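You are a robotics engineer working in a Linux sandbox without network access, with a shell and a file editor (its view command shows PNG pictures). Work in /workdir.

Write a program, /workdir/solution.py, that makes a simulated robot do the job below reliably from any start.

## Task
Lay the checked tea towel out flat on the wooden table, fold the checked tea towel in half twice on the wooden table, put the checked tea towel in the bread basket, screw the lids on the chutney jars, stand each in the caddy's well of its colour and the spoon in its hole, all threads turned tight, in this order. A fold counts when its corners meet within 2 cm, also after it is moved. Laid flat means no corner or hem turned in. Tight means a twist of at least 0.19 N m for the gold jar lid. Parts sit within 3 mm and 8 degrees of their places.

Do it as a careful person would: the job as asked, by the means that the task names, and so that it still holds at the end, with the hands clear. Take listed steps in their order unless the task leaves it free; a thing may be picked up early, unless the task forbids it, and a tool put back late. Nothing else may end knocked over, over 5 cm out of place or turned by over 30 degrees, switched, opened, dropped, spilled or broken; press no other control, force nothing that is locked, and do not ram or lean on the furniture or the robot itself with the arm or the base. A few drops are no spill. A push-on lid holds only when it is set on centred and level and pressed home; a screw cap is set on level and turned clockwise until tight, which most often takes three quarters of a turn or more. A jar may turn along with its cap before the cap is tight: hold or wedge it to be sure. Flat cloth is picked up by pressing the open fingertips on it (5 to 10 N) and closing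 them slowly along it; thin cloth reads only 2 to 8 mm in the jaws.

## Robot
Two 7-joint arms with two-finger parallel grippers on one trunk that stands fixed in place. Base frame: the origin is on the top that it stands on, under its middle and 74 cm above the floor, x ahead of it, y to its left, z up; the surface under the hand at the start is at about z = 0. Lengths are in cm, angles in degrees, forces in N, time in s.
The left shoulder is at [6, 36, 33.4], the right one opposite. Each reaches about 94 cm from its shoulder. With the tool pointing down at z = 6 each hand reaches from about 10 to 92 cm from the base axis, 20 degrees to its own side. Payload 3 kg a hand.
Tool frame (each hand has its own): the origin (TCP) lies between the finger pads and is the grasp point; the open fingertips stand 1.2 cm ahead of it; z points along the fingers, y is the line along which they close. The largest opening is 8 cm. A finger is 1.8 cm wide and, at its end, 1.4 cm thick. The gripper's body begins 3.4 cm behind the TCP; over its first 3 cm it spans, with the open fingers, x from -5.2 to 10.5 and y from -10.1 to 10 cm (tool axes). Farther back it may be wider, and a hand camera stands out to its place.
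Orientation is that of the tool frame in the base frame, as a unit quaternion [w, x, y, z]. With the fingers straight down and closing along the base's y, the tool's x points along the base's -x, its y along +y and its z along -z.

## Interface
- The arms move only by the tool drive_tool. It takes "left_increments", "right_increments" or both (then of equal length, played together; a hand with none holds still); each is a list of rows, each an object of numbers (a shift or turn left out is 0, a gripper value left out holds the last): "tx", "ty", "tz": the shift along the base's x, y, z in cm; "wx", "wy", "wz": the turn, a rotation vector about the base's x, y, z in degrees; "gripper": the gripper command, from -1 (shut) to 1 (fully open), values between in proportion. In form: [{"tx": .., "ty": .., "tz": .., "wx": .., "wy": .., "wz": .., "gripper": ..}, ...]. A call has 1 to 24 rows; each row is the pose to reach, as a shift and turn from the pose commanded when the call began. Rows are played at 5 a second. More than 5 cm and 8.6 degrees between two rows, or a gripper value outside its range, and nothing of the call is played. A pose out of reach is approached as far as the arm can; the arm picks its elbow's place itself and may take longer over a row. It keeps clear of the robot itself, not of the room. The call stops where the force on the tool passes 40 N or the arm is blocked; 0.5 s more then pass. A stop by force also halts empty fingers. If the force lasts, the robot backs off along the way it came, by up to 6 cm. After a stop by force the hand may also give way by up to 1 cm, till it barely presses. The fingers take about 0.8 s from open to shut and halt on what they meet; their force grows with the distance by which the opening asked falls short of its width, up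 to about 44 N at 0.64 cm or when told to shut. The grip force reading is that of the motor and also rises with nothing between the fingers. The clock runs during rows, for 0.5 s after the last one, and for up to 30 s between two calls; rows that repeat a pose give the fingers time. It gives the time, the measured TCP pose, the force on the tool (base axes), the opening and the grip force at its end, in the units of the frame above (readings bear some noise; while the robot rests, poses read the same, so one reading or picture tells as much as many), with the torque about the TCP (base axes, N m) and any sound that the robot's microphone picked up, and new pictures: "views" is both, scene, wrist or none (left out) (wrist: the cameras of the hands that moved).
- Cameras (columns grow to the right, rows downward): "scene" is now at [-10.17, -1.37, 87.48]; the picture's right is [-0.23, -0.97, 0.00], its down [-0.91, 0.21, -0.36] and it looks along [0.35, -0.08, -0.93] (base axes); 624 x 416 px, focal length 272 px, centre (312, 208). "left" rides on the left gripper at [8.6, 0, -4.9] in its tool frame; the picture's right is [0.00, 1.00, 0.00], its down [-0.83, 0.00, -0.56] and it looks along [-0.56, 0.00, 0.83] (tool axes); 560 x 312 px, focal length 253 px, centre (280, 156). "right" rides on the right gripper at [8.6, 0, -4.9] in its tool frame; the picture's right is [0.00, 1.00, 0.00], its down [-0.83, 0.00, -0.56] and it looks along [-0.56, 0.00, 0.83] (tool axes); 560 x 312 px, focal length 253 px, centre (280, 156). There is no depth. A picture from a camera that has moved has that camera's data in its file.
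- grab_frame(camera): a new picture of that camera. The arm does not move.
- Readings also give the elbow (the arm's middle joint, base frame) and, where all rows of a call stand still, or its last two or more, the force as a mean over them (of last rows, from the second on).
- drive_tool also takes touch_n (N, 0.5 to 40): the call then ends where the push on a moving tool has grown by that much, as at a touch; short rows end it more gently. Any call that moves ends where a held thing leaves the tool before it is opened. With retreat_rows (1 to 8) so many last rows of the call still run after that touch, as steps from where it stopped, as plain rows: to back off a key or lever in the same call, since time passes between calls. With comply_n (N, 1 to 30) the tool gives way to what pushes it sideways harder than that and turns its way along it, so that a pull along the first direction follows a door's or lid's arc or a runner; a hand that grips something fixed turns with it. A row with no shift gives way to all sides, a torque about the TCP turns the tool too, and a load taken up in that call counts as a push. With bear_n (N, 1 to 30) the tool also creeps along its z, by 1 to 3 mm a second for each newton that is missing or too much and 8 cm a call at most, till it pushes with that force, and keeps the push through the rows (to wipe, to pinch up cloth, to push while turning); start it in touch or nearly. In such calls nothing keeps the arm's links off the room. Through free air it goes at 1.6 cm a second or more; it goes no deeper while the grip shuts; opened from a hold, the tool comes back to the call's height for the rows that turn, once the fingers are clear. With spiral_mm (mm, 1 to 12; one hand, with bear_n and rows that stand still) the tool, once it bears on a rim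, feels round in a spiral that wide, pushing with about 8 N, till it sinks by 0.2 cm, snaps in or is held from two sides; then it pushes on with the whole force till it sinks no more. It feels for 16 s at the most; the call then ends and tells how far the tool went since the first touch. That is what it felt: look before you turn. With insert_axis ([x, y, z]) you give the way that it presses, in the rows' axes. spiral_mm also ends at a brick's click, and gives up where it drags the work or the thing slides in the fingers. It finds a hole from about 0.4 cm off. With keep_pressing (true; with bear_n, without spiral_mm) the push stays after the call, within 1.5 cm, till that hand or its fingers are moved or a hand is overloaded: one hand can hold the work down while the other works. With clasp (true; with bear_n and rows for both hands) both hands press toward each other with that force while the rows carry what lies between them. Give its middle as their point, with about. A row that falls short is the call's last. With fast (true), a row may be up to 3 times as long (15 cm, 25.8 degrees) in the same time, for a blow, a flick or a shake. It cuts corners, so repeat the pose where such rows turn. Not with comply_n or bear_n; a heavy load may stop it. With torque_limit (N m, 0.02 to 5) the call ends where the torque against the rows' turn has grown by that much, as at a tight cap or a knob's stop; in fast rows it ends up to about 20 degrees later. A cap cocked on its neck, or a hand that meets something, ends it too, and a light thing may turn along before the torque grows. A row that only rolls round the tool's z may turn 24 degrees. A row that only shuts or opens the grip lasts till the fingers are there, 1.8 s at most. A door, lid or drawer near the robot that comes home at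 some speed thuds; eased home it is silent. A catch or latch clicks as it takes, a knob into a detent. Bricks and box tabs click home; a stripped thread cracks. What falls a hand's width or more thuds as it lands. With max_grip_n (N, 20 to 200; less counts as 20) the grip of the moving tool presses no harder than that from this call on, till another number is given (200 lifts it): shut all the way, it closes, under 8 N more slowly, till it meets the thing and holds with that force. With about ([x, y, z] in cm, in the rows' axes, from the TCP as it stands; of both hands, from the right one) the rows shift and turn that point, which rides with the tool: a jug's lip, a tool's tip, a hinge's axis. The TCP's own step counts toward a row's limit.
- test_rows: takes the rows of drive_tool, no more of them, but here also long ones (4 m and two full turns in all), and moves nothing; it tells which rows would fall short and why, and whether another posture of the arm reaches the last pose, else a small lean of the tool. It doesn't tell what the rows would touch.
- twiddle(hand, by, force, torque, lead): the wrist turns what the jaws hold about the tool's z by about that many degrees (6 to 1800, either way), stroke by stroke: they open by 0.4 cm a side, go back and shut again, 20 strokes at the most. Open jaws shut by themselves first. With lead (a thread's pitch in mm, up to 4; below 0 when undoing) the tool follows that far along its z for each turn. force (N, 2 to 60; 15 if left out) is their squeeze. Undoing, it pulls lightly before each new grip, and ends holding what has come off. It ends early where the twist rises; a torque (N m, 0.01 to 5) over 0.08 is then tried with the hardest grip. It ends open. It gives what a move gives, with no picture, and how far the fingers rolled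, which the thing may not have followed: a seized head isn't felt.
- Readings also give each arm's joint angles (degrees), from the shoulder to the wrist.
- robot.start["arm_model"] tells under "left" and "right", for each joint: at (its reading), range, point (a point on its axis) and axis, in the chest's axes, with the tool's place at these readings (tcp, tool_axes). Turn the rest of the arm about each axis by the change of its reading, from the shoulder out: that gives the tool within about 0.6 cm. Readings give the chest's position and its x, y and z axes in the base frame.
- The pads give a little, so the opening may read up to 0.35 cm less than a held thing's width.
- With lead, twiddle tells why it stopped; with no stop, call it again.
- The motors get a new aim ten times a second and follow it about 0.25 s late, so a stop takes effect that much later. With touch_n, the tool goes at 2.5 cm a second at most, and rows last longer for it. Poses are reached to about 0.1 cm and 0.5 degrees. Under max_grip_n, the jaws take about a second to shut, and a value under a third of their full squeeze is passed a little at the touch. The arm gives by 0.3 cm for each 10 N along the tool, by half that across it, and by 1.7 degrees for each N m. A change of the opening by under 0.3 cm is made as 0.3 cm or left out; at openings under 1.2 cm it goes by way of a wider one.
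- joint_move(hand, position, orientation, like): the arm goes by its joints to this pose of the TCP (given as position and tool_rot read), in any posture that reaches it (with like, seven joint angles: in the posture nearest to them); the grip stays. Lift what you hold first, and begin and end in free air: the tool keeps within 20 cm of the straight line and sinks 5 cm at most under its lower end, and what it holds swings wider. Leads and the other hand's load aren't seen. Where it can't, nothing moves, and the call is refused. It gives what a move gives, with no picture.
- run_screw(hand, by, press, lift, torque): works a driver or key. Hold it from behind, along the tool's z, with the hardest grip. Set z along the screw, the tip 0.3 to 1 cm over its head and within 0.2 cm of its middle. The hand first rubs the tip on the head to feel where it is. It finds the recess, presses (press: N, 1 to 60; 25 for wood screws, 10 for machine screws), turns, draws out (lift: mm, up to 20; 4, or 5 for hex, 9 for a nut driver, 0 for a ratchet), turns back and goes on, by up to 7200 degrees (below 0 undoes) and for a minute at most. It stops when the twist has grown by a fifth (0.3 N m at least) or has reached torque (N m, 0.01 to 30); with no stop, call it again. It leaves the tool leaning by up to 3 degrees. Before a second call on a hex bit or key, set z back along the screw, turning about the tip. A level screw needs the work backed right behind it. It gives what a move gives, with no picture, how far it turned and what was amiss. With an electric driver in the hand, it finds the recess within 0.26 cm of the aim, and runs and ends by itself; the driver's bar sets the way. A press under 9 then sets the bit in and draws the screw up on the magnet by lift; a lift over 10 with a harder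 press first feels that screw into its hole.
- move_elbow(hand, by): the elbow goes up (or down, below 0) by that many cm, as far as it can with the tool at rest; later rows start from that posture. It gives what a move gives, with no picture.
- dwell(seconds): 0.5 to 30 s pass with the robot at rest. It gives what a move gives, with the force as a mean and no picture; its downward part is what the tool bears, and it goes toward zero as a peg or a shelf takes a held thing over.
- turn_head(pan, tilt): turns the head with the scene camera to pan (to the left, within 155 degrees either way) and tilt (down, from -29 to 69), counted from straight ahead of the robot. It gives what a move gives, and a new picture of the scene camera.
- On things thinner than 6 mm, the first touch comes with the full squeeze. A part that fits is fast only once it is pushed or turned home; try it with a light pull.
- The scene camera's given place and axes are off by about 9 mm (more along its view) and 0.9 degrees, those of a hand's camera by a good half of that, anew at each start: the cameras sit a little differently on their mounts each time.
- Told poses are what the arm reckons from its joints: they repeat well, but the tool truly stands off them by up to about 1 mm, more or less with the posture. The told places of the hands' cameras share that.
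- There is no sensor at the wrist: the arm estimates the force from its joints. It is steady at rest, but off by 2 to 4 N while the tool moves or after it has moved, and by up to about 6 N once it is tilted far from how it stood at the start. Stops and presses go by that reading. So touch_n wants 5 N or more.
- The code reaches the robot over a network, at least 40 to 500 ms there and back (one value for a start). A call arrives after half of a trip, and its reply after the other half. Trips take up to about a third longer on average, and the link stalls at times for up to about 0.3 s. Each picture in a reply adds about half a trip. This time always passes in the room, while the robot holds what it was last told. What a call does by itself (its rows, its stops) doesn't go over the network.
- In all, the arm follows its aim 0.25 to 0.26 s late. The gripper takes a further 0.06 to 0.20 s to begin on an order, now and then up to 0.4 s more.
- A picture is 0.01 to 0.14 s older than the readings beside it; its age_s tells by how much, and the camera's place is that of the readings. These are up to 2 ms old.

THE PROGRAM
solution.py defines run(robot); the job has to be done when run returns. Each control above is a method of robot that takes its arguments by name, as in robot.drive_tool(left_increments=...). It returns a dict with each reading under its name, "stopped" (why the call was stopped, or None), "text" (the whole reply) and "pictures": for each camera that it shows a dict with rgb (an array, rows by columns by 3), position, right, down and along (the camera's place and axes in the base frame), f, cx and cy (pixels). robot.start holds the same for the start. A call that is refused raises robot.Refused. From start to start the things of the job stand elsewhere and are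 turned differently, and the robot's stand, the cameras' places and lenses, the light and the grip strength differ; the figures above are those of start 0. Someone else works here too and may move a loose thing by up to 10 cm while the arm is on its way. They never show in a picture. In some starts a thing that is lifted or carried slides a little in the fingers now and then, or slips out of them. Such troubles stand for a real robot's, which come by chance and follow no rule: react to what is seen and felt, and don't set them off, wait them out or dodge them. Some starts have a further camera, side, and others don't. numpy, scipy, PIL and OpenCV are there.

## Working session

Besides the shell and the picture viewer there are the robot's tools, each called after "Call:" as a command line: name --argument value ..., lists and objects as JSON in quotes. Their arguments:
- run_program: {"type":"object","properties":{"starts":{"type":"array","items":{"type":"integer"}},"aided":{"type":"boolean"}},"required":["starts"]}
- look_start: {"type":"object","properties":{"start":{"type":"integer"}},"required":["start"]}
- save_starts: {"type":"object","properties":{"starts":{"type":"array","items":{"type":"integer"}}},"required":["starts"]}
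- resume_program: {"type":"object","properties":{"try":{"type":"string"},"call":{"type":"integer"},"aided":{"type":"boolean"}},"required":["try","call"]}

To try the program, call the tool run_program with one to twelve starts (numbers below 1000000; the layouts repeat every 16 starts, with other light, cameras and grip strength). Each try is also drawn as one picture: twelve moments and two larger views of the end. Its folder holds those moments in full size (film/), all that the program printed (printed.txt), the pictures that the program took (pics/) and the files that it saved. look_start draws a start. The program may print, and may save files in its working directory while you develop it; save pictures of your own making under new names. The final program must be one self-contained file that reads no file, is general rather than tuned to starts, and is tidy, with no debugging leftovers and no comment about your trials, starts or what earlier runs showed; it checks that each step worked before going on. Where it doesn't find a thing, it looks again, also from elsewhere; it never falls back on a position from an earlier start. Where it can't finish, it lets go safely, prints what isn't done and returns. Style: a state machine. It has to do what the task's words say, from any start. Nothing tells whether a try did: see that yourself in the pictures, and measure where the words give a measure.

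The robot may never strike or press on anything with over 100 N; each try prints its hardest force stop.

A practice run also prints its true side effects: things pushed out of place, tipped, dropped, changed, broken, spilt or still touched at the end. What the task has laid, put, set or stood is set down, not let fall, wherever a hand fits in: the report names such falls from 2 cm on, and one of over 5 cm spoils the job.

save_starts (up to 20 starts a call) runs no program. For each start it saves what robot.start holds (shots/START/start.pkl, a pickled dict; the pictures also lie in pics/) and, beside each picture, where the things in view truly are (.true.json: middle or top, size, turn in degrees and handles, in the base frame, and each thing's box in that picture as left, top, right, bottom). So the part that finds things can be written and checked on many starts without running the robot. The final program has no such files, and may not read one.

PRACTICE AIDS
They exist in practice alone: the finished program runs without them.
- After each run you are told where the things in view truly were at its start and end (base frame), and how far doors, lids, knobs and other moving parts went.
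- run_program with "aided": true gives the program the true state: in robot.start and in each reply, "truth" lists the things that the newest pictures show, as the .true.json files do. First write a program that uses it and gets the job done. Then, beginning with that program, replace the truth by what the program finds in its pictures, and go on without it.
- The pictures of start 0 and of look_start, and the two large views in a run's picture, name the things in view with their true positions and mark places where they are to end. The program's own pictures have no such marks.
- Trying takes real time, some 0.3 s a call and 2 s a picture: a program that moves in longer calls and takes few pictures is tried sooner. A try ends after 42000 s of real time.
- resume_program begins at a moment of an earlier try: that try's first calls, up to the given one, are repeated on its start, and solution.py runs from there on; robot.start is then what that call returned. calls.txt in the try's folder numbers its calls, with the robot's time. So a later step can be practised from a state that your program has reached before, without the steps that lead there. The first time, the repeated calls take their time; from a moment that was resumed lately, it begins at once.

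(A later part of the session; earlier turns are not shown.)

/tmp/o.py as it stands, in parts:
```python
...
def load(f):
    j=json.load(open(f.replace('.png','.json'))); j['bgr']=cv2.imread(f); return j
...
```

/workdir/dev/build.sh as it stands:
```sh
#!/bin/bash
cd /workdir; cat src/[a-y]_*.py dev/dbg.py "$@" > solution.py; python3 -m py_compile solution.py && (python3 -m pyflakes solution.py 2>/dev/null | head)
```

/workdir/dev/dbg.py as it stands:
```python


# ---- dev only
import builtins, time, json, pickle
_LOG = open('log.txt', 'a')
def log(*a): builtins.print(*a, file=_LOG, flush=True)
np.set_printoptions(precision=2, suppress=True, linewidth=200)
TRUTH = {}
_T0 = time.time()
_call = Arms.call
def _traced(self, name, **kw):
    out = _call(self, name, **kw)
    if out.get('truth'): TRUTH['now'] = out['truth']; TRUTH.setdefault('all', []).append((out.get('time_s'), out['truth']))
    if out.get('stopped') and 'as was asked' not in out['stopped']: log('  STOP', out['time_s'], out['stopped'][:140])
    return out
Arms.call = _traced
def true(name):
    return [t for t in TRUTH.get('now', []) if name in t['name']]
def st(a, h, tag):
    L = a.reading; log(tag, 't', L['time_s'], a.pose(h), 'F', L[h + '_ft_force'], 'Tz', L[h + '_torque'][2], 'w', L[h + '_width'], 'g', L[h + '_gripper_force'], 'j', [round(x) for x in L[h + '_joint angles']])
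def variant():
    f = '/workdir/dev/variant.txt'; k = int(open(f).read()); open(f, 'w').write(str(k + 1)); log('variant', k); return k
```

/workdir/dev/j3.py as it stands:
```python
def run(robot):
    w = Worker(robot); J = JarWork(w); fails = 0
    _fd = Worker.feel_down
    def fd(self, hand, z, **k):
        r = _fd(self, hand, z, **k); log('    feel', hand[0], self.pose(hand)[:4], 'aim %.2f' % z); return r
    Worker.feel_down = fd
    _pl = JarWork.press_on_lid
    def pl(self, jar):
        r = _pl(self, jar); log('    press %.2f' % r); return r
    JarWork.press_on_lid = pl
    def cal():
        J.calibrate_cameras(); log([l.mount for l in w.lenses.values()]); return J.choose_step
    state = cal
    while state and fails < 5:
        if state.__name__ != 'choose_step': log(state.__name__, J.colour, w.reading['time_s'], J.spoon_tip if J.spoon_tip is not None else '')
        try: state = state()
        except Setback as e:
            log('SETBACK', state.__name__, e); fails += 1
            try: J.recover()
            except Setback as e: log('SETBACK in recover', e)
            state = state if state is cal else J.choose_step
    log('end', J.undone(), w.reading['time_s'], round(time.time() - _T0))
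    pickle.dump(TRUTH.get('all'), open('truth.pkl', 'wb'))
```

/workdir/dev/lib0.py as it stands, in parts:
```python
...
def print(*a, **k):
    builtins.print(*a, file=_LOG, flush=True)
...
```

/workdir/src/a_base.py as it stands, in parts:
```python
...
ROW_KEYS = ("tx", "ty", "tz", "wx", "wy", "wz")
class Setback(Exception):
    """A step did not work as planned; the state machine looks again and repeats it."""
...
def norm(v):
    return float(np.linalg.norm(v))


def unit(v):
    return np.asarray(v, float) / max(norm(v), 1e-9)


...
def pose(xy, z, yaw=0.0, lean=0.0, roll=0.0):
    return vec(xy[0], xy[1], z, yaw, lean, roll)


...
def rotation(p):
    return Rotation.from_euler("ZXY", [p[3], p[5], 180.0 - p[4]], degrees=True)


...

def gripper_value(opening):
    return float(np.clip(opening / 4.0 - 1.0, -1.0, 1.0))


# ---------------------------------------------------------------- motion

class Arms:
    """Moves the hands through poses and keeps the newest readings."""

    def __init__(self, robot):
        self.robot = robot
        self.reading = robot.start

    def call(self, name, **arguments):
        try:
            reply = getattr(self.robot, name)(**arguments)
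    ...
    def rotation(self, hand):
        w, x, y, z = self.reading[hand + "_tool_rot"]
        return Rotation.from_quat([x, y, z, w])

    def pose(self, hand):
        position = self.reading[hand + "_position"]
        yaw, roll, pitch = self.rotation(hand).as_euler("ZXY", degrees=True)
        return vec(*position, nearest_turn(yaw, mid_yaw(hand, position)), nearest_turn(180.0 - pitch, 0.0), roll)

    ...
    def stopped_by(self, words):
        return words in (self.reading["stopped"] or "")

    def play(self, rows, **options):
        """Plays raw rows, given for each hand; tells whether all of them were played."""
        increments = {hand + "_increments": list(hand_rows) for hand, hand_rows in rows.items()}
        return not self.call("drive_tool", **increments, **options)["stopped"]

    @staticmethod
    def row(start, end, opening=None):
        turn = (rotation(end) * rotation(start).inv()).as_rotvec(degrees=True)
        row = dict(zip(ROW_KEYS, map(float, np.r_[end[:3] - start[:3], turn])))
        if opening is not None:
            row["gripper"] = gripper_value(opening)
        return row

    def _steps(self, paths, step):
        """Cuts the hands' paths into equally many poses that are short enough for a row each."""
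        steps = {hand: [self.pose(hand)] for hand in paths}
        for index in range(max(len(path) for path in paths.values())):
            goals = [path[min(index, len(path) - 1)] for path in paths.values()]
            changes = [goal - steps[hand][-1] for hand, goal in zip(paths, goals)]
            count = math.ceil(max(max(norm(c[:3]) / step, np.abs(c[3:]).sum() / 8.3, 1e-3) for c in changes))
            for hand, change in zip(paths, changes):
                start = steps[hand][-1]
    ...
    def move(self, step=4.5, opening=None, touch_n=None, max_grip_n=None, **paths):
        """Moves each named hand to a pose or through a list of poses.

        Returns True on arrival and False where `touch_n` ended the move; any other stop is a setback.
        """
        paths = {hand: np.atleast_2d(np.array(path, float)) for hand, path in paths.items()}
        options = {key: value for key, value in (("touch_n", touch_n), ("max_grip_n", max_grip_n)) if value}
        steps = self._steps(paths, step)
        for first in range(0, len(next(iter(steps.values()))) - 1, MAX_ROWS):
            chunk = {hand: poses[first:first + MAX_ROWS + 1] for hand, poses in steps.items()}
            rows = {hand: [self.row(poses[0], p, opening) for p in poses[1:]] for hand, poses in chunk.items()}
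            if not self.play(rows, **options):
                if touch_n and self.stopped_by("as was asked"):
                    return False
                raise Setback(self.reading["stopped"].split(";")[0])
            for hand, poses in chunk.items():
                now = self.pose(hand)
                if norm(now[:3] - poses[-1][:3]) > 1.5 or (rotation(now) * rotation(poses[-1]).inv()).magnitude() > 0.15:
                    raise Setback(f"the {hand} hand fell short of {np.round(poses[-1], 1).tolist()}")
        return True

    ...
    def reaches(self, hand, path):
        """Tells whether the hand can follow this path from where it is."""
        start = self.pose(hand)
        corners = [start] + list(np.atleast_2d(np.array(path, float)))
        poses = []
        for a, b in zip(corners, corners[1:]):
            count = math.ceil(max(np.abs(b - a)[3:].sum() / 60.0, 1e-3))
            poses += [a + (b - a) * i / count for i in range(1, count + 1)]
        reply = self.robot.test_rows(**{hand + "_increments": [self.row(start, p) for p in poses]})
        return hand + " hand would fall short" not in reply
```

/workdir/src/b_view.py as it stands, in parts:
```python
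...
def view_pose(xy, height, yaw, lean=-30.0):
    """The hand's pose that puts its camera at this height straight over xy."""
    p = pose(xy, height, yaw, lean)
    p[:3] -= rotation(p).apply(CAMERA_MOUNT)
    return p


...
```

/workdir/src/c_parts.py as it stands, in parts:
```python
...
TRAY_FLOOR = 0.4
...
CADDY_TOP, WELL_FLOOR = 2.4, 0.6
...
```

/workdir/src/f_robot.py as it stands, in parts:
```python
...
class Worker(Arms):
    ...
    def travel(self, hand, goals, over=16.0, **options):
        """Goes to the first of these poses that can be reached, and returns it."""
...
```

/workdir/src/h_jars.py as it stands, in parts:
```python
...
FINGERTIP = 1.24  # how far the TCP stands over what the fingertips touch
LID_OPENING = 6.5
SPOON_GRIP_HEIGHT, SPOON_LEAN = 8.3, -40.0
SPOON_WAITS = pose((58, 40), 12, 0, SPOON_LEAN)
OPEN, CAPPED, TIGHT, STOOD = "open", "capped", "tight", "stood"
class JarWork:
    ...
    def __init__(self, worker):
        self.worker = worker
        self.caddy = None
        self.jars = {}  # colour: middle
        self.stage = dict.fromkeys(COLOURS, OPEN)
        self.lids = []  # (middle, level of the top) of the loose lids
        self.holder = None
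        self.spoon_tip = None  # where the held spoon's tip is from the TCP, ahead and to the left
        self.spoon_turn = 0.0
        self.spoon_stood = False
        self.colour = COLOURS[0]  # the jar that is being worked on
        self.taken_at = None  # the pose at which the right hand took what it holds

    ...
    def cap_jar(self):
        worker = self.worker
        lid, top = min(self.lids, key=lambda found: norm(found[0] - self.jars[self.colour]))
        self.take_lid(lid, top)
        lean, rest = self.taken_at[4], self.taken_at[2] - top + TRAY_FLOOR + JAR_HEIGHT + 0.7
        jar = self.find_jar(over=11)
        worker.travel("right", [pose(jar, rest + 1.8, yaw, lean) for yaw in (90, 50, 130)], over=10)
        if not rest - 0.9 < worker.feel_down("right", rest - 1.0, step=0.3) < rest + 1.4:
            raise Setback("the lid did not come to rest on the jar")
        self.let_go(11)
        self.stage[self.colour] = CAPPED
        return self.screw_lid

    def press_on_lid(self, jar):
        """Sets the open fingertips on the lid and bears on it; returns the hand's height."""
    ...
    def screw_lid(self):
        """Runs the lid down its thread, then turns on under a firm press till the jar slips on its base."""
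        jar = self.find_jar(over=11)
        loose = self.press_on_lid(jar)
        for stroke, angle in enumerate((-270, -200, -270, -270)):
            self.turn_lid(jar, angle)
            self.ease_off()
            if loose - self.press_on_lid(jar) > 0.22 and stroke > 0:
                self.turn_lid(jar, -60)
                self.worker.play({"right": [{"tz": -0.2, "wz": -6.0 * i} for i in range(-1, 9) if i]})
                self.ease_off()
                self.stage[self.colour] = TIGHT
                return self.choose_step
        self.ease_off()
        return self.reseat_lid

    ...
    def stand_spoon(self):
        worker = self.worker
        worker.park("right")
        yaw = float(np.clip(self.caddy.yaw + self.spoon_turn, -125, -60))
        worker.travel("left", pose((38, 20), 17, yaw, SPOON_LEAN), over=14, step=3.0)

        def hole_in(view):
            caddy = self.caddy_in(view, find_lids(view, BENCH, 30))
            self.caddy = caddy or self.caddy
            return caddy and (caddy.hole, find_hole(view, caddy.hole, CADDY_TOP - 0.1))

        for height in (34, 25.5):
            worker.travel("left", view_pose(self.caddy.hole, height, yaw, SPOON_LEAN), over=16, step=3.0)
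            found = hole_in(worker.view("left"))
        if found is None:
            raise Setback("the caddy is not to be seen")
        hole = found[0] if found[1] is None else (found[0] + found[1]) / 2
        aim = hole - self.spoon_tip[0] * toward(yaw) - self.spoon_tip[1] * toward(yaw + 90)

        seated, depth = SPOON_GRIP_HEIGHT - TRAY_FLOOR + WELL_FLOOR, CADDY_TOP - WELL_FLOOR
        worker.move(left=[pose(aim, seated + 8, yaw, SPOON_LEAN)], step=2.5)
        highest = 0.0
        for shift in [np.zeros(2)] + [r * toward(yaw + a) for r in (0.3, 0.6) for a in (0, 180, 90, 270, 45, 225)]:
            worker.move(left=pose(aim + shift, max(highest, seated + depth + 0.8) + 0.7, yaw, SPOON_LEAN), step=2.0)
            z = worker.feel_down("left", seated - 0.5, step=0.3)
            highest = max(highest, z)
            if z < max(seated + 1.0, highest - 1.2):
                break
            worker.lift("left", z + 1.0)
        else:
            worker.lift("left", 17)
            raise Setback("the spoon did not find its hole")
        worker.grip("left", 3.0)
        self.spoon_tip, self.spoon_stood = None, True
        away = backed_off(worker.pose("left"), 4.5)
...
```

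```bash
cd /workdir; cat dev/lib0.py; for f in t9 t11lib t11 t20 t13 t17 t18 t19; do echo "#### $f"; cat dev/$f.py; done
```

```text
import math, time, json, pickle
import numpy as np, cv2
from scipy.spatial.transform import Rotation as Rot, Slerp

def down(yaw=0.0, lean=0.0, roll=0.0):
    return (Rot.from_euler('z', yaw, degrees=True) * Rot.from_euler('y', -lean, degrees=True) * Rot.from_euler('x', roll, degrees=True)
            * Rot.from_quat([0, 1, 0, 0]))
def tip(R, dirdeg, ang):
    """tip the fingers by ang toward world direction dirdeg"""
    a = math.radians(dirdeg)
    return Rot.from_rotvec(np.array([math.sin(a), -math.cos(a), 0]) * math.radians(ang)) * R
G = lambda w: float(np.clip(w / 4 - 1, -1, 1))
V = lambda *a: np.array(a, float)

class Bot:
    def __init__(s, robot):
        s.r = robot; s.last = robot.start; s.truth = robot.start.get('truth'); s.t0 = time.time()
    def pose(s, h):
        q = s.last[h + '_tool_rot']
        return np.array(s.last[h + '_position'], float), Rot.from_quat([q[1], q[2], q[3], q[0]])
    def call(s, name, **kw):
        out = getattr(s.r, name)(**kw)
        if 'left_position' in out: s.last = out
        if out.get('truth'): s.truth = out['truth']
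        return out
    def path(s, left=None, right=None, step=4.5, turn=8.0, grip=None, **kw):
        T = {h: t for h, t in (('left', left), ('right', right)) if t is not None}
        cur = {h: s.pose(h) for h in T}; seq = {h: [] for h in T}; prev = dict(cur)
        for k in range(len(next(iter(T.values())))):
            n = 1
            for h in T:
                p, R = T[h][k]; p0, R0 = prev[h]
                n = max(n, math.ceil(np.linalg.norm(np.array(p) - p0) / step - 1e-6), math.ceil(math.degrees((R * R0.inv()).magnitude()) / turn))
            for h in T:
                p, R = T[h][k]; p = np.array(p, float); p0, R0 = prev[h]; rv = (R * R0.inv()).as_rotvec()
                seq[h] += [(p0 + (p - p0) * i / n, Rot.from_rotvec(rv * i / n) * R0) for i in range(1, n + 1)]
                prev[h] = (p, R)
        N = len(seq[h])
        for a in range(0, N, 24):
            args = {}
            for h in T:
                p0, R0 = cur[h]; rows = []
                for p, R in seq[h][a:a + 24]:
                    row = dict(zip(('tx', 'ty', 'tz', 'wx', 'wy', 'wz'), map(float, np.r_[p - p0, (R * R0.inv()).as_rotvec(degrees=True)])))
                    if grip is not None: row['gripper'] = G(grip) if not isinstance(grip, dict) else G(grip[h])
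                    rows.append(row)
                args[h + '_increments'] = rows; cur[h] = seq[h][a:a + 24][-1]
            k = dict(kw)
            if a + 24 < N: k.pop('views', None)
            out = s.call('drive_tool', **args, **k)
            if out['stopped']:
                print('STOP', out['stopped'][:150]); break
        else:
            for h in T:
                e = np.linalg.norm(s.pose(h)[0] - prev[h][0])
                if e > 0.8: print('SHORT', h, round(e, 2), s.last[h + '_joint angles'])
        return out
    def go(s, left=None, right=None, **kw):
        return s.path(left=left and [left], right=right and [right], **kw)
    def one(s, h, p, R=None, **kw):
        return s.go(**{h: (p, R if R is not None else s.pose(h)[1])}, **kw)
    def rel(s, h, d, **kw):
        p, R = s.pose(h); return s.one(h, p + np.array(d), R, **kw)
    def grip(s, hs, w, n=2, **kw):
        hs = [hs] if isinstance(hs, str) else hs
        return s.call('drive_tool', **{h + '_increments': [dict(gripper=G(w))] * n for h in hs}, **kw)
    def show(s, tag=''):
        L = s.last
        print(tag, 't', L['time_s'], 'real', round(time.time() - s.t0), *[f"| {h[0]} {L[h+'_position']} F{L[h+'_ft_force']} w{L[h+'_width']} g{L[h+'_gripper_force']}" for h in ('left', 'right')])
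    def pic(s, cam):
        return s.call('grab_frame', camera=cam)
    def tw(s):
        for t in s.truth or []:
            if 'towel' in t['name']: return t
    def corners(s):
        return np.array(s.tw()['own_corners'])
    def ptw(s, tag=''):
        t = s.tw()
        print(tag, 'towel', None if t is None else {k: t[k] for k in t if k not in ('name', 'corners', 'box')})
    def pinch(s, T, w=4.5, z0=1.4, press=0.25, lift=3, n=7):
        """T: {hand:(xy,R)}"""
        hs = list(T); stops = []
        s.go(**{h: (V(*T[h][0], z0 + 2.5), T[h][1]) for h in hs}, grip=w)
        args = {}
        for h in hs:
            d = V(*T[h][0], 0) - s.pose(h)[0]
            args[h + '_increments'] = [dict(tx=d[0], ty=d[1], tz=d[2] + z0 + z) for z in (1.5, .8, .45, .3, .2, .1, 0, -press * .4, -press * .8, -press, -press)]
        s.call('drive_tool', **args); stops.append(s.last['stopped'])
        info = [(s.last[h + '_position'][2], s.last[h + '_ft_force'][2]) for h in hs]
        dz = {h: float(np.clip(s.last[h + '_position'][2] - z0, -0.15, 0.6)) for h in hs}
        ws = list(np.linspace(w, 0, n + 1)[1:]) + [0, 0]
        for k in range(3):
            s.call('drive_tool', **{h + '_increments': [dict(gripper=G(x), tz=dz[h], tx=0.001 * i) for i, x in enumerate(ws)] for h in hs}); stops.append(s.last['stopped'])
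            if not s.last['stopped'] or max(s.last[h + '_width'] for h in hs) < 0.8: break
            ws = [x for x in ws if x < max(s.last[h + '_width'] for h in hs) - .3] + [0]; dz = {h: -0.15 for h in hs}
        info.append([(s.last[h + '_position'][2], s.last[h + '_ft_force'][2], s.last[h + '_width'], s.last[h + '_gripper_force']) for h in hs])
        s.go(**{h: (V(*T[h][0], z0 + lift), T[h][1]) for h in hs}, grip=0, step=1.5)
        ok = [s.last[h + '_width'] > 0.1 and s.last[h + '_gripper_force'] > 2 for h in hs]
        print('PINCH', hs, [np.round(T[h][0], 1).tolist() for h in hs], ok, [(s.last[h + '_width'], s.last[h + '_gripper_force']) for h in hs], info, [x[:90] for x in stops if x], 't', s.last['time_s'])
        return all(ok)

import builtins
_LOG = open('log.txt', 'a')
def print(*a, **k):
    builtins.print(*a, file=_LOG, flush=True)
LAY = [57.15,62.87,55.11,51.78,57.44,59.44,58.53,60.0,63.22,59.13,59.93,55.21,48.28,55.18,54.31,60.63]
def layout(robot):
    return int(np.argmin([abs(x - robot.start['left_position'][0]) for x in LAY]))
def yawfor(n, ref):
    a = math.degrees(math.atan2(n[1], n[0]))
    return (a - ref + 90) % 180 - 90 + ref
def unit(v):
    v = np.array(v, float); return v / np.linalg.norm(v)
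#### t9
def grab(b,h,fn,ref):
    for k in range(3):
        b.pic('scene')
        t,d=fn(); p=t[:2]+(3.3+0.5*k)*d; R=down(yawfor(d,ref))
        b.one(h,[p[0],p[1],9],R,grip=4.5+0.5*k)
        if b.pinch({h:(p,R)},4.5+0.5*k): return True
    raise SystemExit
def flatten(b):
    b.call('turn_head',pan=15,tilt=55)
    b.go(left=([38,-5,30],down(0)), right=([42,-56,30],down(0)))
    grab(b,'left',lambda:(b.corners()[3],unit([-1,-1.05])),0)
    H=down(-55,40)
    b.path(left=[([33,-22,25],down(-55,20)),([38,-27,53],H),([42,-5,53],down(-50,45)),([50,6,48],down(-50,40)),([50,26,33],down(-70,20)),([50,46,18],down(-90))],step=4,grip=0); b.show()
    b.path(right=[([42,-20,32],down(0)),([50,12,28],down(30,-20))],views='wrist'); b.ptw('trail')
    grab(b,'right',lambda:(b.corners()[1],unit(np.array(b.tw()['centre'])[:2]-b.corners()[1][:2])),90)
    R=down(90); H=down(-90)
    b.path(left=[([48,49,30],H),([40,49,30],H),([40,49,23],H),([64,49,3],H)],right=[([48,7,30],R),([40,7,30],R),([40,7,23],R),([64,8,3],down(90,10))],step=3.5,grip=0,views='scene'); b.show(); b.ptw('diag')
    b.grip('right',4)
    b.path(right=[([62,8,12],R),([52,18,30],down(30,-20))],views='wrist'); b.ptw('laid')
    def fb():
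        c=b.corners(); t=c[0]; return t,unit(unit(c[1]-t)[:2]+unit(c[3]-t)[:2])
    if b.corners()[0][0]<39 or b.corners()[0][0]>55: raise SystemExit
    grab(b,'right',fb,20)
    R=down(45); H=down(-45)
    b.path(left=[([55,47,25],H),([48,45,36],H)],right=[([48,16,25],R),([48,11,36],R)],step=4,grip=0,views='scene'); b.show(); b.ptw('edge')
    b.path(left=[([40,45,34],H),([40,45,28],H),([66,45,3],H)],right=[([40,11,34],R),([40,11,28],R),([66,11,3],down(45,10))],step=3,views='scene'); b.show(); b.ptw('down')
    b.grip(['left','right'],4)
    b.path(left=[([66,45,12],H),([60,30,38],down(0,-30))],right=[([65,11,12],down(45,10)),([42,-15,32],down(30))],views='both'); b.show(); b.ptw('flat')
def run(robot):
    try: flatten(Bot(robot))
    except SystemExit: print('abort')
#### t11lib
def edgegrip(t,e,n,ref,a=2.0,L=3.9,w=4.5):
    return t[:2]+a*e+(L-w/2)*n, down(yawfor(e,ref))
def look(b,tag):
    b.go(left=([60,28,38],down(0,-30)),right=([40,-15,30],down(45))); b.pic('left'); b.ptw(tag)
def pick2(b,ir,il,a=2.0):
    c=b.corners(); e=unit(c[il][:2]-c[ir][:2]); n=V(e[1],-e[0])
    pr,Rr=edgegrip(c[ir],e,n,90,a); pl,Rl=edgegrip(c[il],-e,n,-90,a)
    b.go(left=([*pl,18],Rl),right=([*pr,18],Rr),grip=4.5)
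    if not b.pinch({'left':(pl,Rl),'right':(pr,Rr)}): raise SystemExit
    return np.linalg.norm(pl-pr)
def both(b,pts,D,yc=26.7,**kw):
    return b.path(left=[([x,yc+D/2,z],tip(down(-90),0,ro)) for x,z,ro,le in pts],right=[([x,yc-D/2,z],tip(down(90,le),0,ro)) for x,z,ro,le in pts],grip=0,**kw)
def letgo(b,hs,o,w=2.5,wipe=4.0):
    b.call('drive_tool',**{h+'_increments':[dict(tx=o[0]*d,ty=o[1]*d,tz=z,gripper=G(g)) for d,z,g in ((0,0,0),(w/4,0,w/2),(w/2,0,w),(w/2,0,w),(w/2+wipe/3,0,w),(w/2+wipe*2/3,0,w),(w/2+wipe,0,w),(w/2+wipe,2,w),(w/2+wipe-1,6,w),(w/2+wipe-3,10,w))] for h in hs})

def variant():
    f='/workdir/dev/variant.txt'; k=int(open(f).read()); open(f,'w').write(str(k+1)); print('variant',k); return k
#### t11
def edgegrip(t,e,n,ref,a=2.0,L=3.9,w=4.5):
    return t[:2]+a*e+(L-w/2)*n, down(yawfor(e,ref))
def look(b,tag):
    b.go(left=([60,28,38],down(0,-30)),right=([40,-15,30],down(45))); b.pic('left'); b.ptw(tag)
def pick2(b,ir,il,a=2.0):
    c=b.corners(); e=unit(c[il][:2]-c[ir][:2]); n=V(e[1],-e[0])
    pr,Rr=edgegrip(c[ir],e,n,90,a); pl,Rl=edgegrip(c[il],-e,n,-90,a)
    b.go(left=([*pl,18],Rl),right=([*pr,18],Rr),grip=4.5)
    if not b.pinch({'left':(pl,Rl),'right':(pr,Rr)}): raise SystemExit
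    return np.linalg.norm(pl-pr)
def both(b,pts,D,yc=26.7,**kw):
    return b.path(left=[([x,yc+D/2,z],tip(down(-90),0,ro)) for x,z,ro,le in pts],right=[([x,yc-D/2,z],tip(down(90,le),0,ro)) for x,z,ro,le in pts],grip=0,**kw)
def letgo(b,hs,o,w=2.5,wipe=4.0):
    b.call('drive_tool',**{h+'_increments':[dict(tx=o[0]*d,ty=o[1]*d,tz=z,gripper=G(g)) for d,z,g in ((0,0,0),(w/4,0,w/2),(w/2,0,w),(w/2,0,w),(w/2+wipe/3,0,w),(w/2+wipe*2/3,0,w),(w/2+wipe,0,w),(w/2+wipe,2,w),(w/2+wipe-1,6,w),(w/2+wipe-3,10,w))] for h in hs})
def run(robot):
    b=Bot(robot); b.pic('scene')
    try:
        D=pick2(b,1,2); print('D',D); D=min(D,36)
        both(b,[(46,18,0,0),(52,33,15,-15),(73,33,55,-15)],D,step=4); b.show(); b.pic('scene'); b.ptw('hang')
        both(b,[(73,29,55,-15),(68,26,45,-15),(58,16.5,20,-10),(47,5,0,0),(44,1.75,0,0)],D,step=2.5); b.show(); b.pic('scene'); b.ptw('down')
        letgo(b,['left','right'],(-1,0)); look(b,'flat')
        D=pick2(b,1,2); print('D',D); D=min(D,36)
        both(b,[(46,18,0,0),(44,32,0,0),(39,32,0,0)],D,step=4)
        both(b,[(39,29,0,0),(44,26.5,0,0),(57,16,0,-10)],D,step=2.5,views='both'); b.show(); b.ptw('half')
        c=b.corners(); er=c[0][:2]; el=c[3][:2]; e=unit(el-er); n=V(e[1],-e[0]); m=(el+er)/2+3.9*n
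        ya=math.degrees(math.atan2(n[1],n[0]))
        pts=[(8,13),(2.5,6),(0,1.9)]
        b.path(left=[([*(m+e*D/2+n*d),z],down(-90+ya)) for d,z in pts],right=[([*(m-e*D/2+n*d),z],down(90+ya)) for d,z in pts],step=2,grip=0,views='wrist'); b.show(); b.ptw('folded')
        letgo(b,['left','right'],-n); look(b,'fold1')
    except SystemExit: print('abort')
#### t20
def run(robot):
    b=Bot(robot); v=variant(); b.pic('left'); b.ptw()
    c=b.corners(); m=(c[0]+c[3])[:2]/2-V(2.2,0); R=down(0,15)
    b.go(left=([*m,8],R),grip=8)
    b.path(left=[([*m,3],R)],step=2); b.path(left=[([*m,1.25],R)],step=.3); b.show('press')
    for k in range(2):
        b.path(left=[([m[0]+2*(k+1),m[1],1.25],R)],step=.7); b.show('drag'); b.pic('scene'); b.ptw()
    b.rel('left',[-1,0,10]); b.go(left=([58,28,38],down(0,-30))); b.pic('left'); b.ptw('after')
#### t13
def run(robot):
    b=Bot(robot); b.pic('left'); b.ptw()
    try:
        c=b.corners(); e=unit(c[3][:2]-c[0][:2]); n=V(e[1],-e[0]); m=(c[0][:2]+c[3][:2])/2-16*n
        pr=m-14.5*e; pl=m+14.5*e; Rr=down(yawfor(e,90),-12); Rl=down(yawfor(e,-90),-12)
        b.go(left=([*pl,18],Rl),right=([*pr,18],Rr),grip=4.5,views='wrist')
        if not b.pinch({'left':(pl,Rl),'right':(pr,Rr)},z0=1.5): raise SystemExit
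        D=29
        both(b,[(56,12,0,-12),(60,21,0,-12)],D,step=3,views='wrist'); b.ptw('hang')
        both(b,[(60,17,0,-12),(55,14,10,-12),(45,5,15,-12),(42,3,15,-5)],D,step=2,views='wrist'); b.ptw('down')
        b.grip(['left','right'],3,n=1)
        b.path(**{h:[(b.pose(h)[0]+V(0,0,12),b.pose(h)[1])] for h in ('left','right')})
        look(b,'fold1')
        c=b.corners(); er=(c[0]+c[1])[:2]/2; el=(c[2]+c[3])[:2]/2; e=unit(el-er); n=V(e[1],-e[0]); m=(er+el)/2-8*n
        R=down(yawfor(n,0))
        b.go(left=([40,55,30],down(0)),right=([*m,18],R),grip=5)
        if not b.pinch({'right':(m,R)},w=5.5,z0=1.55): raise SystemExit
        b.path(right=[([*m,12],R),([48,30,24],down(0,10))],step=3,grip=0); b.pic('scene'); b.ptw('hang2')
        b.path(right=[([48,33,21],tip(down(0,10),90,15)),([48,28,18],tip(down(0,10),90,15)),([48,16,6],tip(down(0),90,15)),([48,13,3.2],tip(down(0),90,15))],step=2,grip=0,views='wrist'); b.ptw('down2')
        b.grip('right',3.5,n=1); b.rel('right',[0,0,12])
        b.go(left=([52,26,28],down(0,-30)),right=([40,-15,30],down(45))); b.pic('left'); b.ptw('fold2')
    except SystemExit: print('abort')
#### t17
def run(robot):
    b=Bot(robot); v=variant(); b.pic('left'); b.ptw()
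    try:
        c=b.corners(); er=(c[0]+c[1])[:2]/2; el=(c[2]+c[3])[:2]/2; e=unit(el-er); n=V(e[1],-e[0]); m0=(er+el)/2-16*n
        R=down(yawfor(n,0),12); m=m0+n*1.8; H=down(-180,36)
        b.path(left=[([60,42,30],down(-90)),([60,44,20],H)]); b.show()
        b.go(right=([*m,18],R),grip=5)
        if not b.pinch({'right':(m,R)},w=5.5,z0=1.55,press=.28,lift=0.5): raise SystemExit
        b.one('right',[*m,9],step=1.5); b.show(); b.ptw('tent')
        q=m+12.0*n
        b.path(left=[([q[0]+3,q[1],14],H)],grip=4); b.show()
        b.path(left=[([*q,[5.6,5.0][v%2]],H)],step=2,views='wrist'); b.show()
        b.grip('left',0,n=2,views='wrist'); b.show(); b.ptw('held')
        D=np.linalg.norm(b.pose('left')[0]-b.pose('right')[0])-0.15
        def pair(x,y,z,ro): return ([x+D/2,y,z],tip(down(-180,24),90,ro)),([x-D/2,y,z],tip(down(0,14),90,ro))
        def mv(P,**k): b.path(left=[pair(*p)[0] for p in P],right=[pair(*p)[1] for p in P],grip=0,**k); b.show()
        mv([(48,26.6,10,0),(49,26.6,24,0),(52,42,24,10)],step=2.5,views='wrist'); b.ptw('hang')
        mv([(52,42,20.5,15),(52,37,17,15),(52,25,6,15),(52,21,4.0,15)],step=2,views='wrist'); b.ptw('down')
        mv([(52,13,3.8,15)],step=2,views='wrist'); b.ptw('drag')
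        b.grip(['left','right'],3.5,n=1)
        b.path(**{h:[(b.pose(h)[0]+V(0,0,12),b.pose(h)[1])] for h in ('left','right')})
        b.go(right=([40,-15,30],down(45)))
        b.go(left=([52,22,22],down(0,-30))); b.pic('left'); b.ptw('fold2')
    except SystemExit: print('abort')
#### t18
def sweep(b,h,edge,n,R,L=3.9,w=5.0,z0=1.75,press=.3,zo=0):
    """inner finger stays at L inside the edge, the outer one sweeps"""
    p=edge+(L-w/2)*n
    b.one(h,[*p,z0+3],R,grip=w)
    d=V(*p,0)-b.pose(h)[0]
    b.call('drive_tool',**{h+'_increments':[dict(tx=d[0],ty=d[1],tz=d[2]+z0+z) for z in (1.5,.8,.45,.3,.2,.1,0,-press*.4,-press*.8,-press,-press)]}); b.show('pressed')
    dz=float(np.clip(b.pose(h)[0][2]-z0,-.15,.6))
    ws=list(np.linspace(w,0,8)[1:])+[0,0]
    b.call('drive_tool',**{h+'_increments':[dict(gripper=G(x),tz=dz,tx=n[0]*(w-max(x,.8))/2*zo,ty=n[1]*(w-max(x,.8))/2*zo) for x in ws]},views='wrist'); b.show('shut'); print(b.last['stopped'])
def run(robot):
    b=Bot(robot); v=variant(); b.pic('left'); b.ptw()
    try:
        c=b.corners(); k=c.mean(0)[:2]
        if v==0:
            b.path(left=[([k[0]-.6,k[1]-.6,8],down(-20))],grip=0)
            b.path(left=[([k[0]-.6,k[1]-.6,3],down(-20))],step=2)
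            b.path(left=[([k[0]-.6,k[1]-.6,1.4],down(-20))],step=.3); b.show('press')
            b.rel('left',[0,0,12],views='wrist'); b.ptw('pressed')
        b.go(left=([45,45,30],down(0)),grip=4)
        R=down(0,15); edge=V(53.0,10.6); n=V(0,1)
        b.one('right',[53,12,16],R,grip=5,views='wrist')
        sweep(b,'right',edge,n,R,z0=1.8,zo=[1,0][v%2]); b.ptw('gripped')
        p=b.pose('right')[0]
        b.path(right=[([p[0],p[1]+1,5],R),([p[0],p[1]+6,15],R),([p[0],p[1]+10,24],R)],step=2.5,grip=0,views='wrist'); b.show(); b.ptw('hang')
        C=V(21,-57.7); ya=4.0; u=V(math.cos(math.radians(ya)),math.sin(math.radians(ya)))
        def at(s,z,ro): return ([*(C+s*u),z],tip(down(90+ya,15),180+ya,ro))
        b.path(right=[([44,0,30],down(20,15)),([40,-40,28],down(70,15)),at(10,26,15),at(-10.5,25,35)],step=4,grip=0,views='both'); b.show(); b.ptw('over'); print(b.last['right_joint angles'])
        b.path(right=[at(-10.5,18,35),at(-6,14.5,30),at(2,7,20),at(6,4.5,15),at(9.5,4.2,15)],step=2,grip=0,views='both'); b.show(); b.ptw('in'); print(b.last['right_joint angles'])
        b.grip('right',3.5,n=1); b.rel('right',[0,0,10],views='wrist')
        b.one('right',[24,-62,22],down(90,-10),views='wrist'); b.ptw('end')
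    except SystemExit: print('abort')
#### t19
def run(robot):
    b=Bot(robot); v=variant()
    C=V(21,-57.7); ya=4.0; u=V(math.cos(math.radians(ya)),math.sin(math.radians(ya)))
    def at(s,z,ro): return ([*(C+s*u),z],tip(down(90+ya,15),180+ya,ro))
    P=[[at(-7,25,35),at(-7,20.6,35),at(-4,19.8,35),at(0,16.5,35),at(7.5,8,35),at(10,4.8,25)],
       [at(-14,25,45),at(-14,20.5,45),at(-9,19.5,45),at(-3,15,40),at(5,8,35),at(10,4.8,25)]][v]
    b.path(right=P[:2],step=2,grip=0,views='both'); b.show(); b.ptw('in'); print(b.last['right_joint angles'])
    b.path(right=P[2:4],step=2,grip=0,views='both'); b.show(); b.ptw('in'); print(b.last['right_joint angles'])
    b.path(right=P[4:],step=2,grip=0,views='both'); b.show(); b.ptw('in'); print(b.last['right_joint angles'])
    b.grip('right',2.5,n=1); b.rel('right',[0,0,10])
    b.one('right',[22,-62,22],down(90,-10),views='wrist'); b.ptw('end')
```

```bash
cd /workdir; ls shots/0 shots/0/pics; python3 - <<'E'
import json,glob,numpy as np
for s in range(16):
    T=json.load(open(glob.glob(f'shots/{s}/pics/*scene.true.json')[0]))
    T=T if isinstance(T,list) else T.get('things',T)
    if s==0:
        for t in T: print({k:v for k,v in t.items() if k not in('box','corners','own_corners')})
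    d={t['name']:t for t in T}
    print(s,[(n[:14],t.get('turn')) for n,t in d.items() if any(k in n for k in('spoon','tray','caddy','jar'))])
E
```

```text
shots/0:
pics
start.pkl

shots/0/pics:
000_left.json
000_left.png
000_left.true.json
000_right.json
000_right.png
000_right.true.json
000_scene.json
000_scene.png
000_scene.true.json
{'name': 'checked tea towel', 'centre': [22.6, -24.2, 1.8], 'top_z': 6.3, 'lies_open': 0.31}
{'name': 'wooden table', 'top': [36.9, -26.2, 0.0], 'size': [153.4, 82.0], 'yaw': -90.0}
{'name': 'wooden caddy', 'centre': [22.1, 2.3, 1.2], 'size': [8.0, 15.6, 2.4], 'yaw': -101.0, 'tilt': 0, 'foot_top_z': [0.0, 2.4]}
{'name': 'cilantro chutney jar', 'centre': [30.8, 18.6, 3.0], 'size': [5.2, 5.2, 5.2], 'yaw': -85.0, 'tilt': 0, 'foot_top_z': [0.4, 5.6]}
{'name': 'tomato chutney jar', 'centre': [23.0, 18.0, 3.0], 'size': [5.2, 5.2, 5.2], 'yaw': -85.0, 'tilt': 0, 'foot_top_z': [0.4, 5.6]}
{'name': 'chutney spoon', 'centre': [19.4, 14.4, 6.3], 'size': [2.1, 0.8, 11.9], 'yaw': -85.0, 'tilt': 0, 'foot_top_z': [0.4, 12.3]}
{'name': 'gold jar lid', 'centre': [15.2, 17.3, 1.1], 'size': [5.4, 5.4, 1.4], 'yaw': -85.0, 'tilt': 0, 'foot_top_z': [0.4, 1.8]}
{'name': 'gold jar lid', 'centre': [7.4, 16.6, 1.1], 'size': [5.4, 5.4, 1.4], 'yaw': -85.0, 'tilt': 0, 'foot_top_z': [0.4, 1.8]}
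{'name': 'bread basket', 'centre': [20.7, -56.4, 2.0], 'size': [23.0, 28.0, 4.0], 'yaw': -77.0, 'tilt': 0, 'foot_top_z': [0.0, 4.0]}
{'name': 'leaflet', 'centre': [64.6, -24.0, 13.3], 'size': [42.0, 19.3, 26.5], 'yaw': -90.0, 'tilt': 0, 'foot_top_z': [0.0, 26.5]}
0 [('wooden caddy', None), ('cilantro chutn', None), ('tomato chutney', None), ('chutney spoon', None), ('gold jar lid', None)]
1 [('wooden caddy', None), ('cilantro chutn', None), ('tomato chutney', None), ('chutney spoon', None), ('gold jar lid', None)]
2 [('wooden caddy', None), ('cilantro chutn', None), ('tomato chutney', None), ('chutney spoon', None), ('gold jar lid', None)]
3 [('wooden caddy', None), ('cilantro chutn', None), ('tomato chutney', None), ('chutney spoon', None), ('gold jar lid', None)]
4 [('wooden caddy', None), ('cilantro chutn', None), ('tomato chutney', None), ('chutney spoon', None), ('gold jar lid', None)]
5 [('wooden caddy', None), ('cilantro chutn', None), ('tomato chutney', None), ('chutney spoon', None), ('gold jar lid', None)]
6 [('wooden caddy', None), ('cilantro chutn', None), ('tomato chutney', None), ('chutney spoon', None), ('gold jar lid', None)]
7 [('wooden caddy', None), ('cilantro chutn', None), ('tomato chutney', None), ('chutney spoon', None), ('gold jar lid', None)]
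8 [('wooden caddy', None), ('cilantro chutn', None), ('tomato chutney', None), ('chutney spoon', None), ('gold jar lid', None)]
9 [('wooden caddy', None), ('cilantro chutn', None), ('tomato chutney', None), ('chutney spoon', None), ('gold jar lid', None)]
10 [('wooden caddy', None), ('cilantro chutn', None), ('tomato chutney', None), ('chutney spoon', None), ('gold jar lid', None)]
11 [('wooden caddy', None), ('cilantro chutn', None), ('tomato chutney', None), ('chutney spoon', None), ('gold jar lid', None)]
12 [('wooden caddy', None), ('cilantro chutn', None), ('tomato chutney', None), ('chutney spoon', None), ('gold jar lid', None)]
13 [('wooden caddy', None), ('cilantro chutn', None), ('tomato chutney', None), ('chutney spoon', None), ('gold jar lid', None)]
14 [('wooden caddy', None), ('cilantro chutn', None), ('tomato chutney', None), ('chutney spoon', None), ('gold jar lid', None)]
15 [('wooden caddy', None), ('cilantro chutn', None), ('tomato chutney', None), ('chutney spoon', None), ('gold jar lid', None)]
```

View /workdir/start0/pics/000_scene.png

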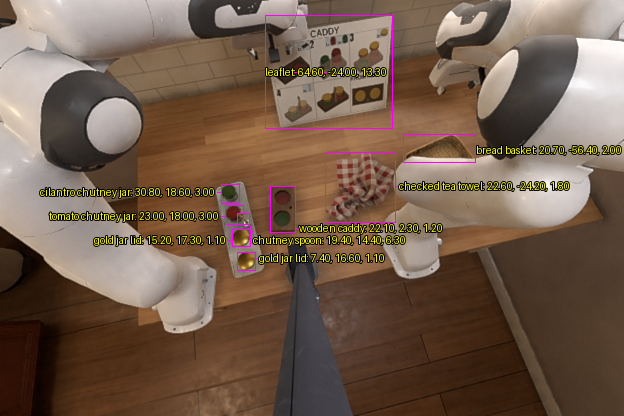

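```bash
cd /workdir; python3 - <<'E'
import json,glob,numpy as np
for s in range(16):
    T=json.load(open(glob.glob(f'shots/{s}/pics/*scene.true.json')[0]))
    d={t['name']:t for t in T}
    g,r=[np.array(d[n]['centre'][:2]) for n in('cilantro chutney jar','tomato chutney jar')]
    h=np.degrees(np.arctan2(*(g-r)[::-1]))-90
    sp=d.get('chutney spoon')
    print(s,round(h,1),sp and sp['yaw'], sp and np.round(np.array(sp['centre'][:2])-r,1), d['wooden caddy']['yaw'],d['wooden caddy']['centre'][:2])
E
cat runs/051_start107/printed.txt | cut -c1-600 | tail -20; grep -n "spoon" runs/051_start107/calls.txt | head -3
```

```text
Traceback (most recent call last):
  File "<stdin>", line 4, in <module>
TypeError: string indices must be integers, not 'str'
```

```bash
cd /workdir; python3 - <<'E'
import json,glob,numpy as np,pickle
for s in range(16):
    T=json.load(open(glob.glob(f'shots/{s}/pics/*scene.true.json')[0]))
    if isinstance(T,dict): T=T['things']
    d={t['name']:t for t in T}
    g,r=[np.array(d[n]['centre'][:2]) for n in('cilantro chutney jar','tomato chutney jar')]
    h=np.degrees(np.arctan2(*(g-r)[::-1]))-90
    sp=d.get('chutney spoon')
    print(s,round(h,1),sp and sp['yaw'], sp and np.round(np.array(sp['centre'][:2])-r,1), d['wooden caddy']['yaw'],d['wooden caddy']['centre'][:2])
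for r in ('107','109'):
    A=pickle.load(open(f'runs/051_start{r}/truth.pkl','rb'))
    last=None
    for t,T in A:
        for x in T:
            if 'spoon' in x['name']:
                k=(x['centre'],x.get('yaw'),x.get('tilt'))
                if k!=last: print(r,t,k)
                last=k
E
```

```text
0 -85.6 -85.0 [-3.6 -3.6] -101.0 [22.1, 2.3]
1 -93.7 -93.0 [-4.1 -3. ] -74.0 [23.9, 1.7]
2 -81.9 -82.0 [-3.5 -3.7] -80.0 [20.5, 4.9]
3 -86.3 -86.0 [-3.7 -3.4] -87.0 [20.5, 2.7]
4 -97.3 -97.0 [-4.2 -2.7] -89.0 [23.6, 2.9]
5 -90.0 -90.0 [-3.9 -3.2] -118.0 [19.7, 2.0]
6 -91.5 -92.0 [-4.  -3.1] -80.0 [20.6, 4.2]
7 -84.1 -84.0 [-3.6 -3.6] -104.0 [18.1, 4.0]
8 -84.1 -84.0 [-3.6 -3.6] -78.0 [23.3, 1.8]
9 -90.0 -90.0 [-3.9 -3.2] -101.0 [20.8, 2.0]
10 -94.4 -95.0 [-4.2 -2.8] -100.0 [24.1, 3.7]
11 -90.0 -89.0 [-3.9 -3.3] -102.0 [23.4, 5.2]
12 -90.0 -90.0 [-3.9 -3.2] -76.0 [22.7, 3.1]
13 -78.1 -78.0 [-3.1 -4. ] -99.0 [21.2, 2.3]
14 -84.8 -84.0 [-3.6 -3.6] -120.0 [21.1, 2.8]
15 -90.0 -90.0 [-3.9 -3.2] -101.0 [20.0, 4.3]
107 None ([19.6, 14.7, 6.3], -89.0, 0)
107 78.9 ([19.5, 14.8, 6.3], -87.0, 0)
107 80.2 ([19.5, 14.8, 9.3], -86.0, 0)
107 81.9 ([19.2, 11.4, 13.4], -87.0, 0)
107 87.2 ([58.1, 40.0, 9.9], 12.0, 0)
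107 91.5 ([58.0, 40.1, 9.9], 12.0, 0)
107 None ([58.0, 40.0, 9.9], 12.0, 0)
107 96.8 ([58.0, 40.0, 9.9], 13.0, 0)
107 None ([58.0, 40.1, 9.9], 13.0, 0)
107 100.9 ([58.0, 40.0, 9.9], 13.0, 0)
107 104.2 ([58.0, 40.0, 9.9], 14.0, 0)
107 107.1 ([58.0, 40.0, 9.9], 15.0, 0)
107 143.9 ([58.1, 40.0, 9.9], 15.0, 0)
107 145.3 ([58.0, 40.0, 9.9], 15.0, 0)
107 157.5 ([58.1, 40.1, 9.9], 15.0, 0)
107 None ([58.0, 40.1, 9.9], 15.0, 0)
107 181.9 ([58.1, 40.1, 9.9], 15.0, 0)
107 None ([58.0, 40.1, 9.9], 15.0, 0)
107 189.7 ([58.1, 40.1, 9.9], 15.0, 0)
107 208.3 ([58.0, 40.1, 9.9], 15.0, 0)
107 209.7 ([58.1, 40.1, 9.9], 15.0, 0)
109 3.3 ([20.2, 18.2, 6.3], -78.0, 0)
109 75.5 ([20.2, 18.2, 6.3], -76.0, 0)
109 76.8 ([20.2, 18.3, 9.4], -76.0, 0)
109 78.4 ([20.3, 14.8, 13.4], -76.0, 0)
109 None ([20.4, 14.8, 13.4], -76.0, 0)
109 83.1 ([58.0, 40.0, 10.0], 12.0, 0)
109 None ([58.0, 39.9, 10.0], 12.0, 0)
109 129.2 ([58.0, 39.9, 10.0], 13.0, 1)
109 140.3 ([57.9, 39.9, 10.0], 13.0, 1)
109 141.8 ([58.0, 39.9, 10.0], 13.0, 1)
109 154.8 ([58.0, 40.0, 10.0], 13.0, 1)
109 None ([58.0, 39.9, 10.0], 13.0, 1)
109 234.7 ([58.0, 39.9, 10.0], 14.0, 1)
109 265.9 ([58.0, 39.9, 10.0], 14.0, 2)
109 273.3 ([58.0, 39.9, 10.0], 14.0, 1)
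109 276.7 ([58.0, 39.9, 10.0], 14.0, 2)
```

```bash
cd /workdir; python3 - <<'E'
import re
p='src/a_base.py'; s=open(p).read()
s=s.replace('''    @staticmethod
    def row(start, end, opening=None):
        turn = (rotation(end) * rotation(start).inv()).as_rotvec(degrees=True)
        row = dict(zip(ROW_KEYS, map(float, np.r_[end[:3] - start[:3], turn])))
        if opening is not None:
            row["gripper"] = gripper_value(opening)
        return row

''','')
s=s.replace('''def gripper_value(opening):
    return float(np.clip(opening / 4.0 - 1.0, -1.0, 1.0))
''','''def gripper_value(opening):
    return float(np.clip(opening / 4.0 - 1.0, -1.0, 1.0))


def rows_along(poses, opening=None):
    """The rows that lead from the first of these poses through the others."""
    rows, turn = [], np.zeros(3)
    for p in poses[1:]:
        short = (rotation(p) * rotation(poses[0]).inv()).as_rotvec(degrees=True)
        turn = min((short + 360 * k * unit(short) for k in (-1, 0, 1)), key=lambda t, last=turn: norm(t - last))
        rows.append(dict(zip(ROW_KEYS, map(float, np.r_[p[:3] - poses[0][:3], turn]))))
        if opening is not None:
            rows[-1]["gripper"] = gripper_value(opening)
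    return rows
''')
s=s.replace('''            rows = {hand: [self.row(poses[0], p, opening) for p in poses[1:]] for hand, poses in chunk.items()}
            if not self.play(rows, **options):''','''            if not self.play({hand: rows_along(poses, opening) for hand, poses in chunk.items()}, **options):''')
s=s.replace('''        start = self.pose(hand)
        corners = [start] + list(np.atleast_2d(np.array(path, float)))
        poses = []
''','''        corners = [self.pose(hand)] + list(np.atleast_2d(np.array(path, float)))
        poses = corners[:1]
''')
s=s.replace('''[self.row(start, p) for p in poses]})''','''rows_along(poses)})''')
open(p,'w').write(s)
p='src/h_jars.py'; s=open(p).read()
s=s.replace('''        self.holder = None
''','''        self.loose_height = {}  # colour: the hand's height while it bore on the lid before the first turn
        self.holder = None
''',1)
s=s.replace('''        self.stage[self.colour] = CAPPED
        return self.screw_lid''','''        self.stage[self.colour] = CAPPED
        self.loose_height.pop(self.colour, None)
        return self.screw_lid''')
s=s.replace('''        loose = self.press_on_lid(jar)
''','''        loose = self.loose_height.setdefault(self.colour, self.press_on_lid(jar))
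''')
s=s.replace('''> 0.22 and stroke > 0''','''> THREAD_DEPTH and stroke > 0''')
s=s.replace('''LID_OPENING = 6.5
''','''LID_OPENING = 6.5
THREAD_DEPTH = 0.23  # a lid sinks at least this far as it runs down its thread
''')
s=s.replace('''        yaw = float(np.clip(self.caddy.yaw + self.spoon_turn, -125, -60))
        worker.travel("left", pose((38, 20), 17, yaw, SPOON_LEAN), over=14, step=3.0)
''','''        seated, depth = SPOON_GRIP_HEIGHT - TRAY_FLOOR + WELL_FLOOR, CADDY_TOP - WELL_FLOOR
        worker.travel("left", pose((38, 20), 17, -90, SPOON_LEAN), over=14, step=3.0)
        yaws = sorted(range(-150, -45, 3), key=lambda yaw: abs(yaw - self.caddy.yaw - self.spoon_turn))
        yaw = next((yaw for yaw in yaws if worker.reaches("left", [
            view_pose(self.caddy.hole, 25.5, yaw, SPOON_LEAN), pose(self.caddy.hole, seated, yaw, SPOON_LEAN)])), None)
        if yaw is None:
            raise Setback("the spoon's hole is out of reach")
''')
s=s.replace('''        seated, depth = SPOON_GRIP_HEIGHT - TRAY_FLOOR + WELL_FLOOR, CADDY_TOP - WELL_FLOOR
        worker.move(left=[pose(aim''','''        worker.move(left=[pose(aim''')
open(p,'w').write(s)
E
dev/build.sh dev/j3.py; echo ok
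```

```text
ok
```

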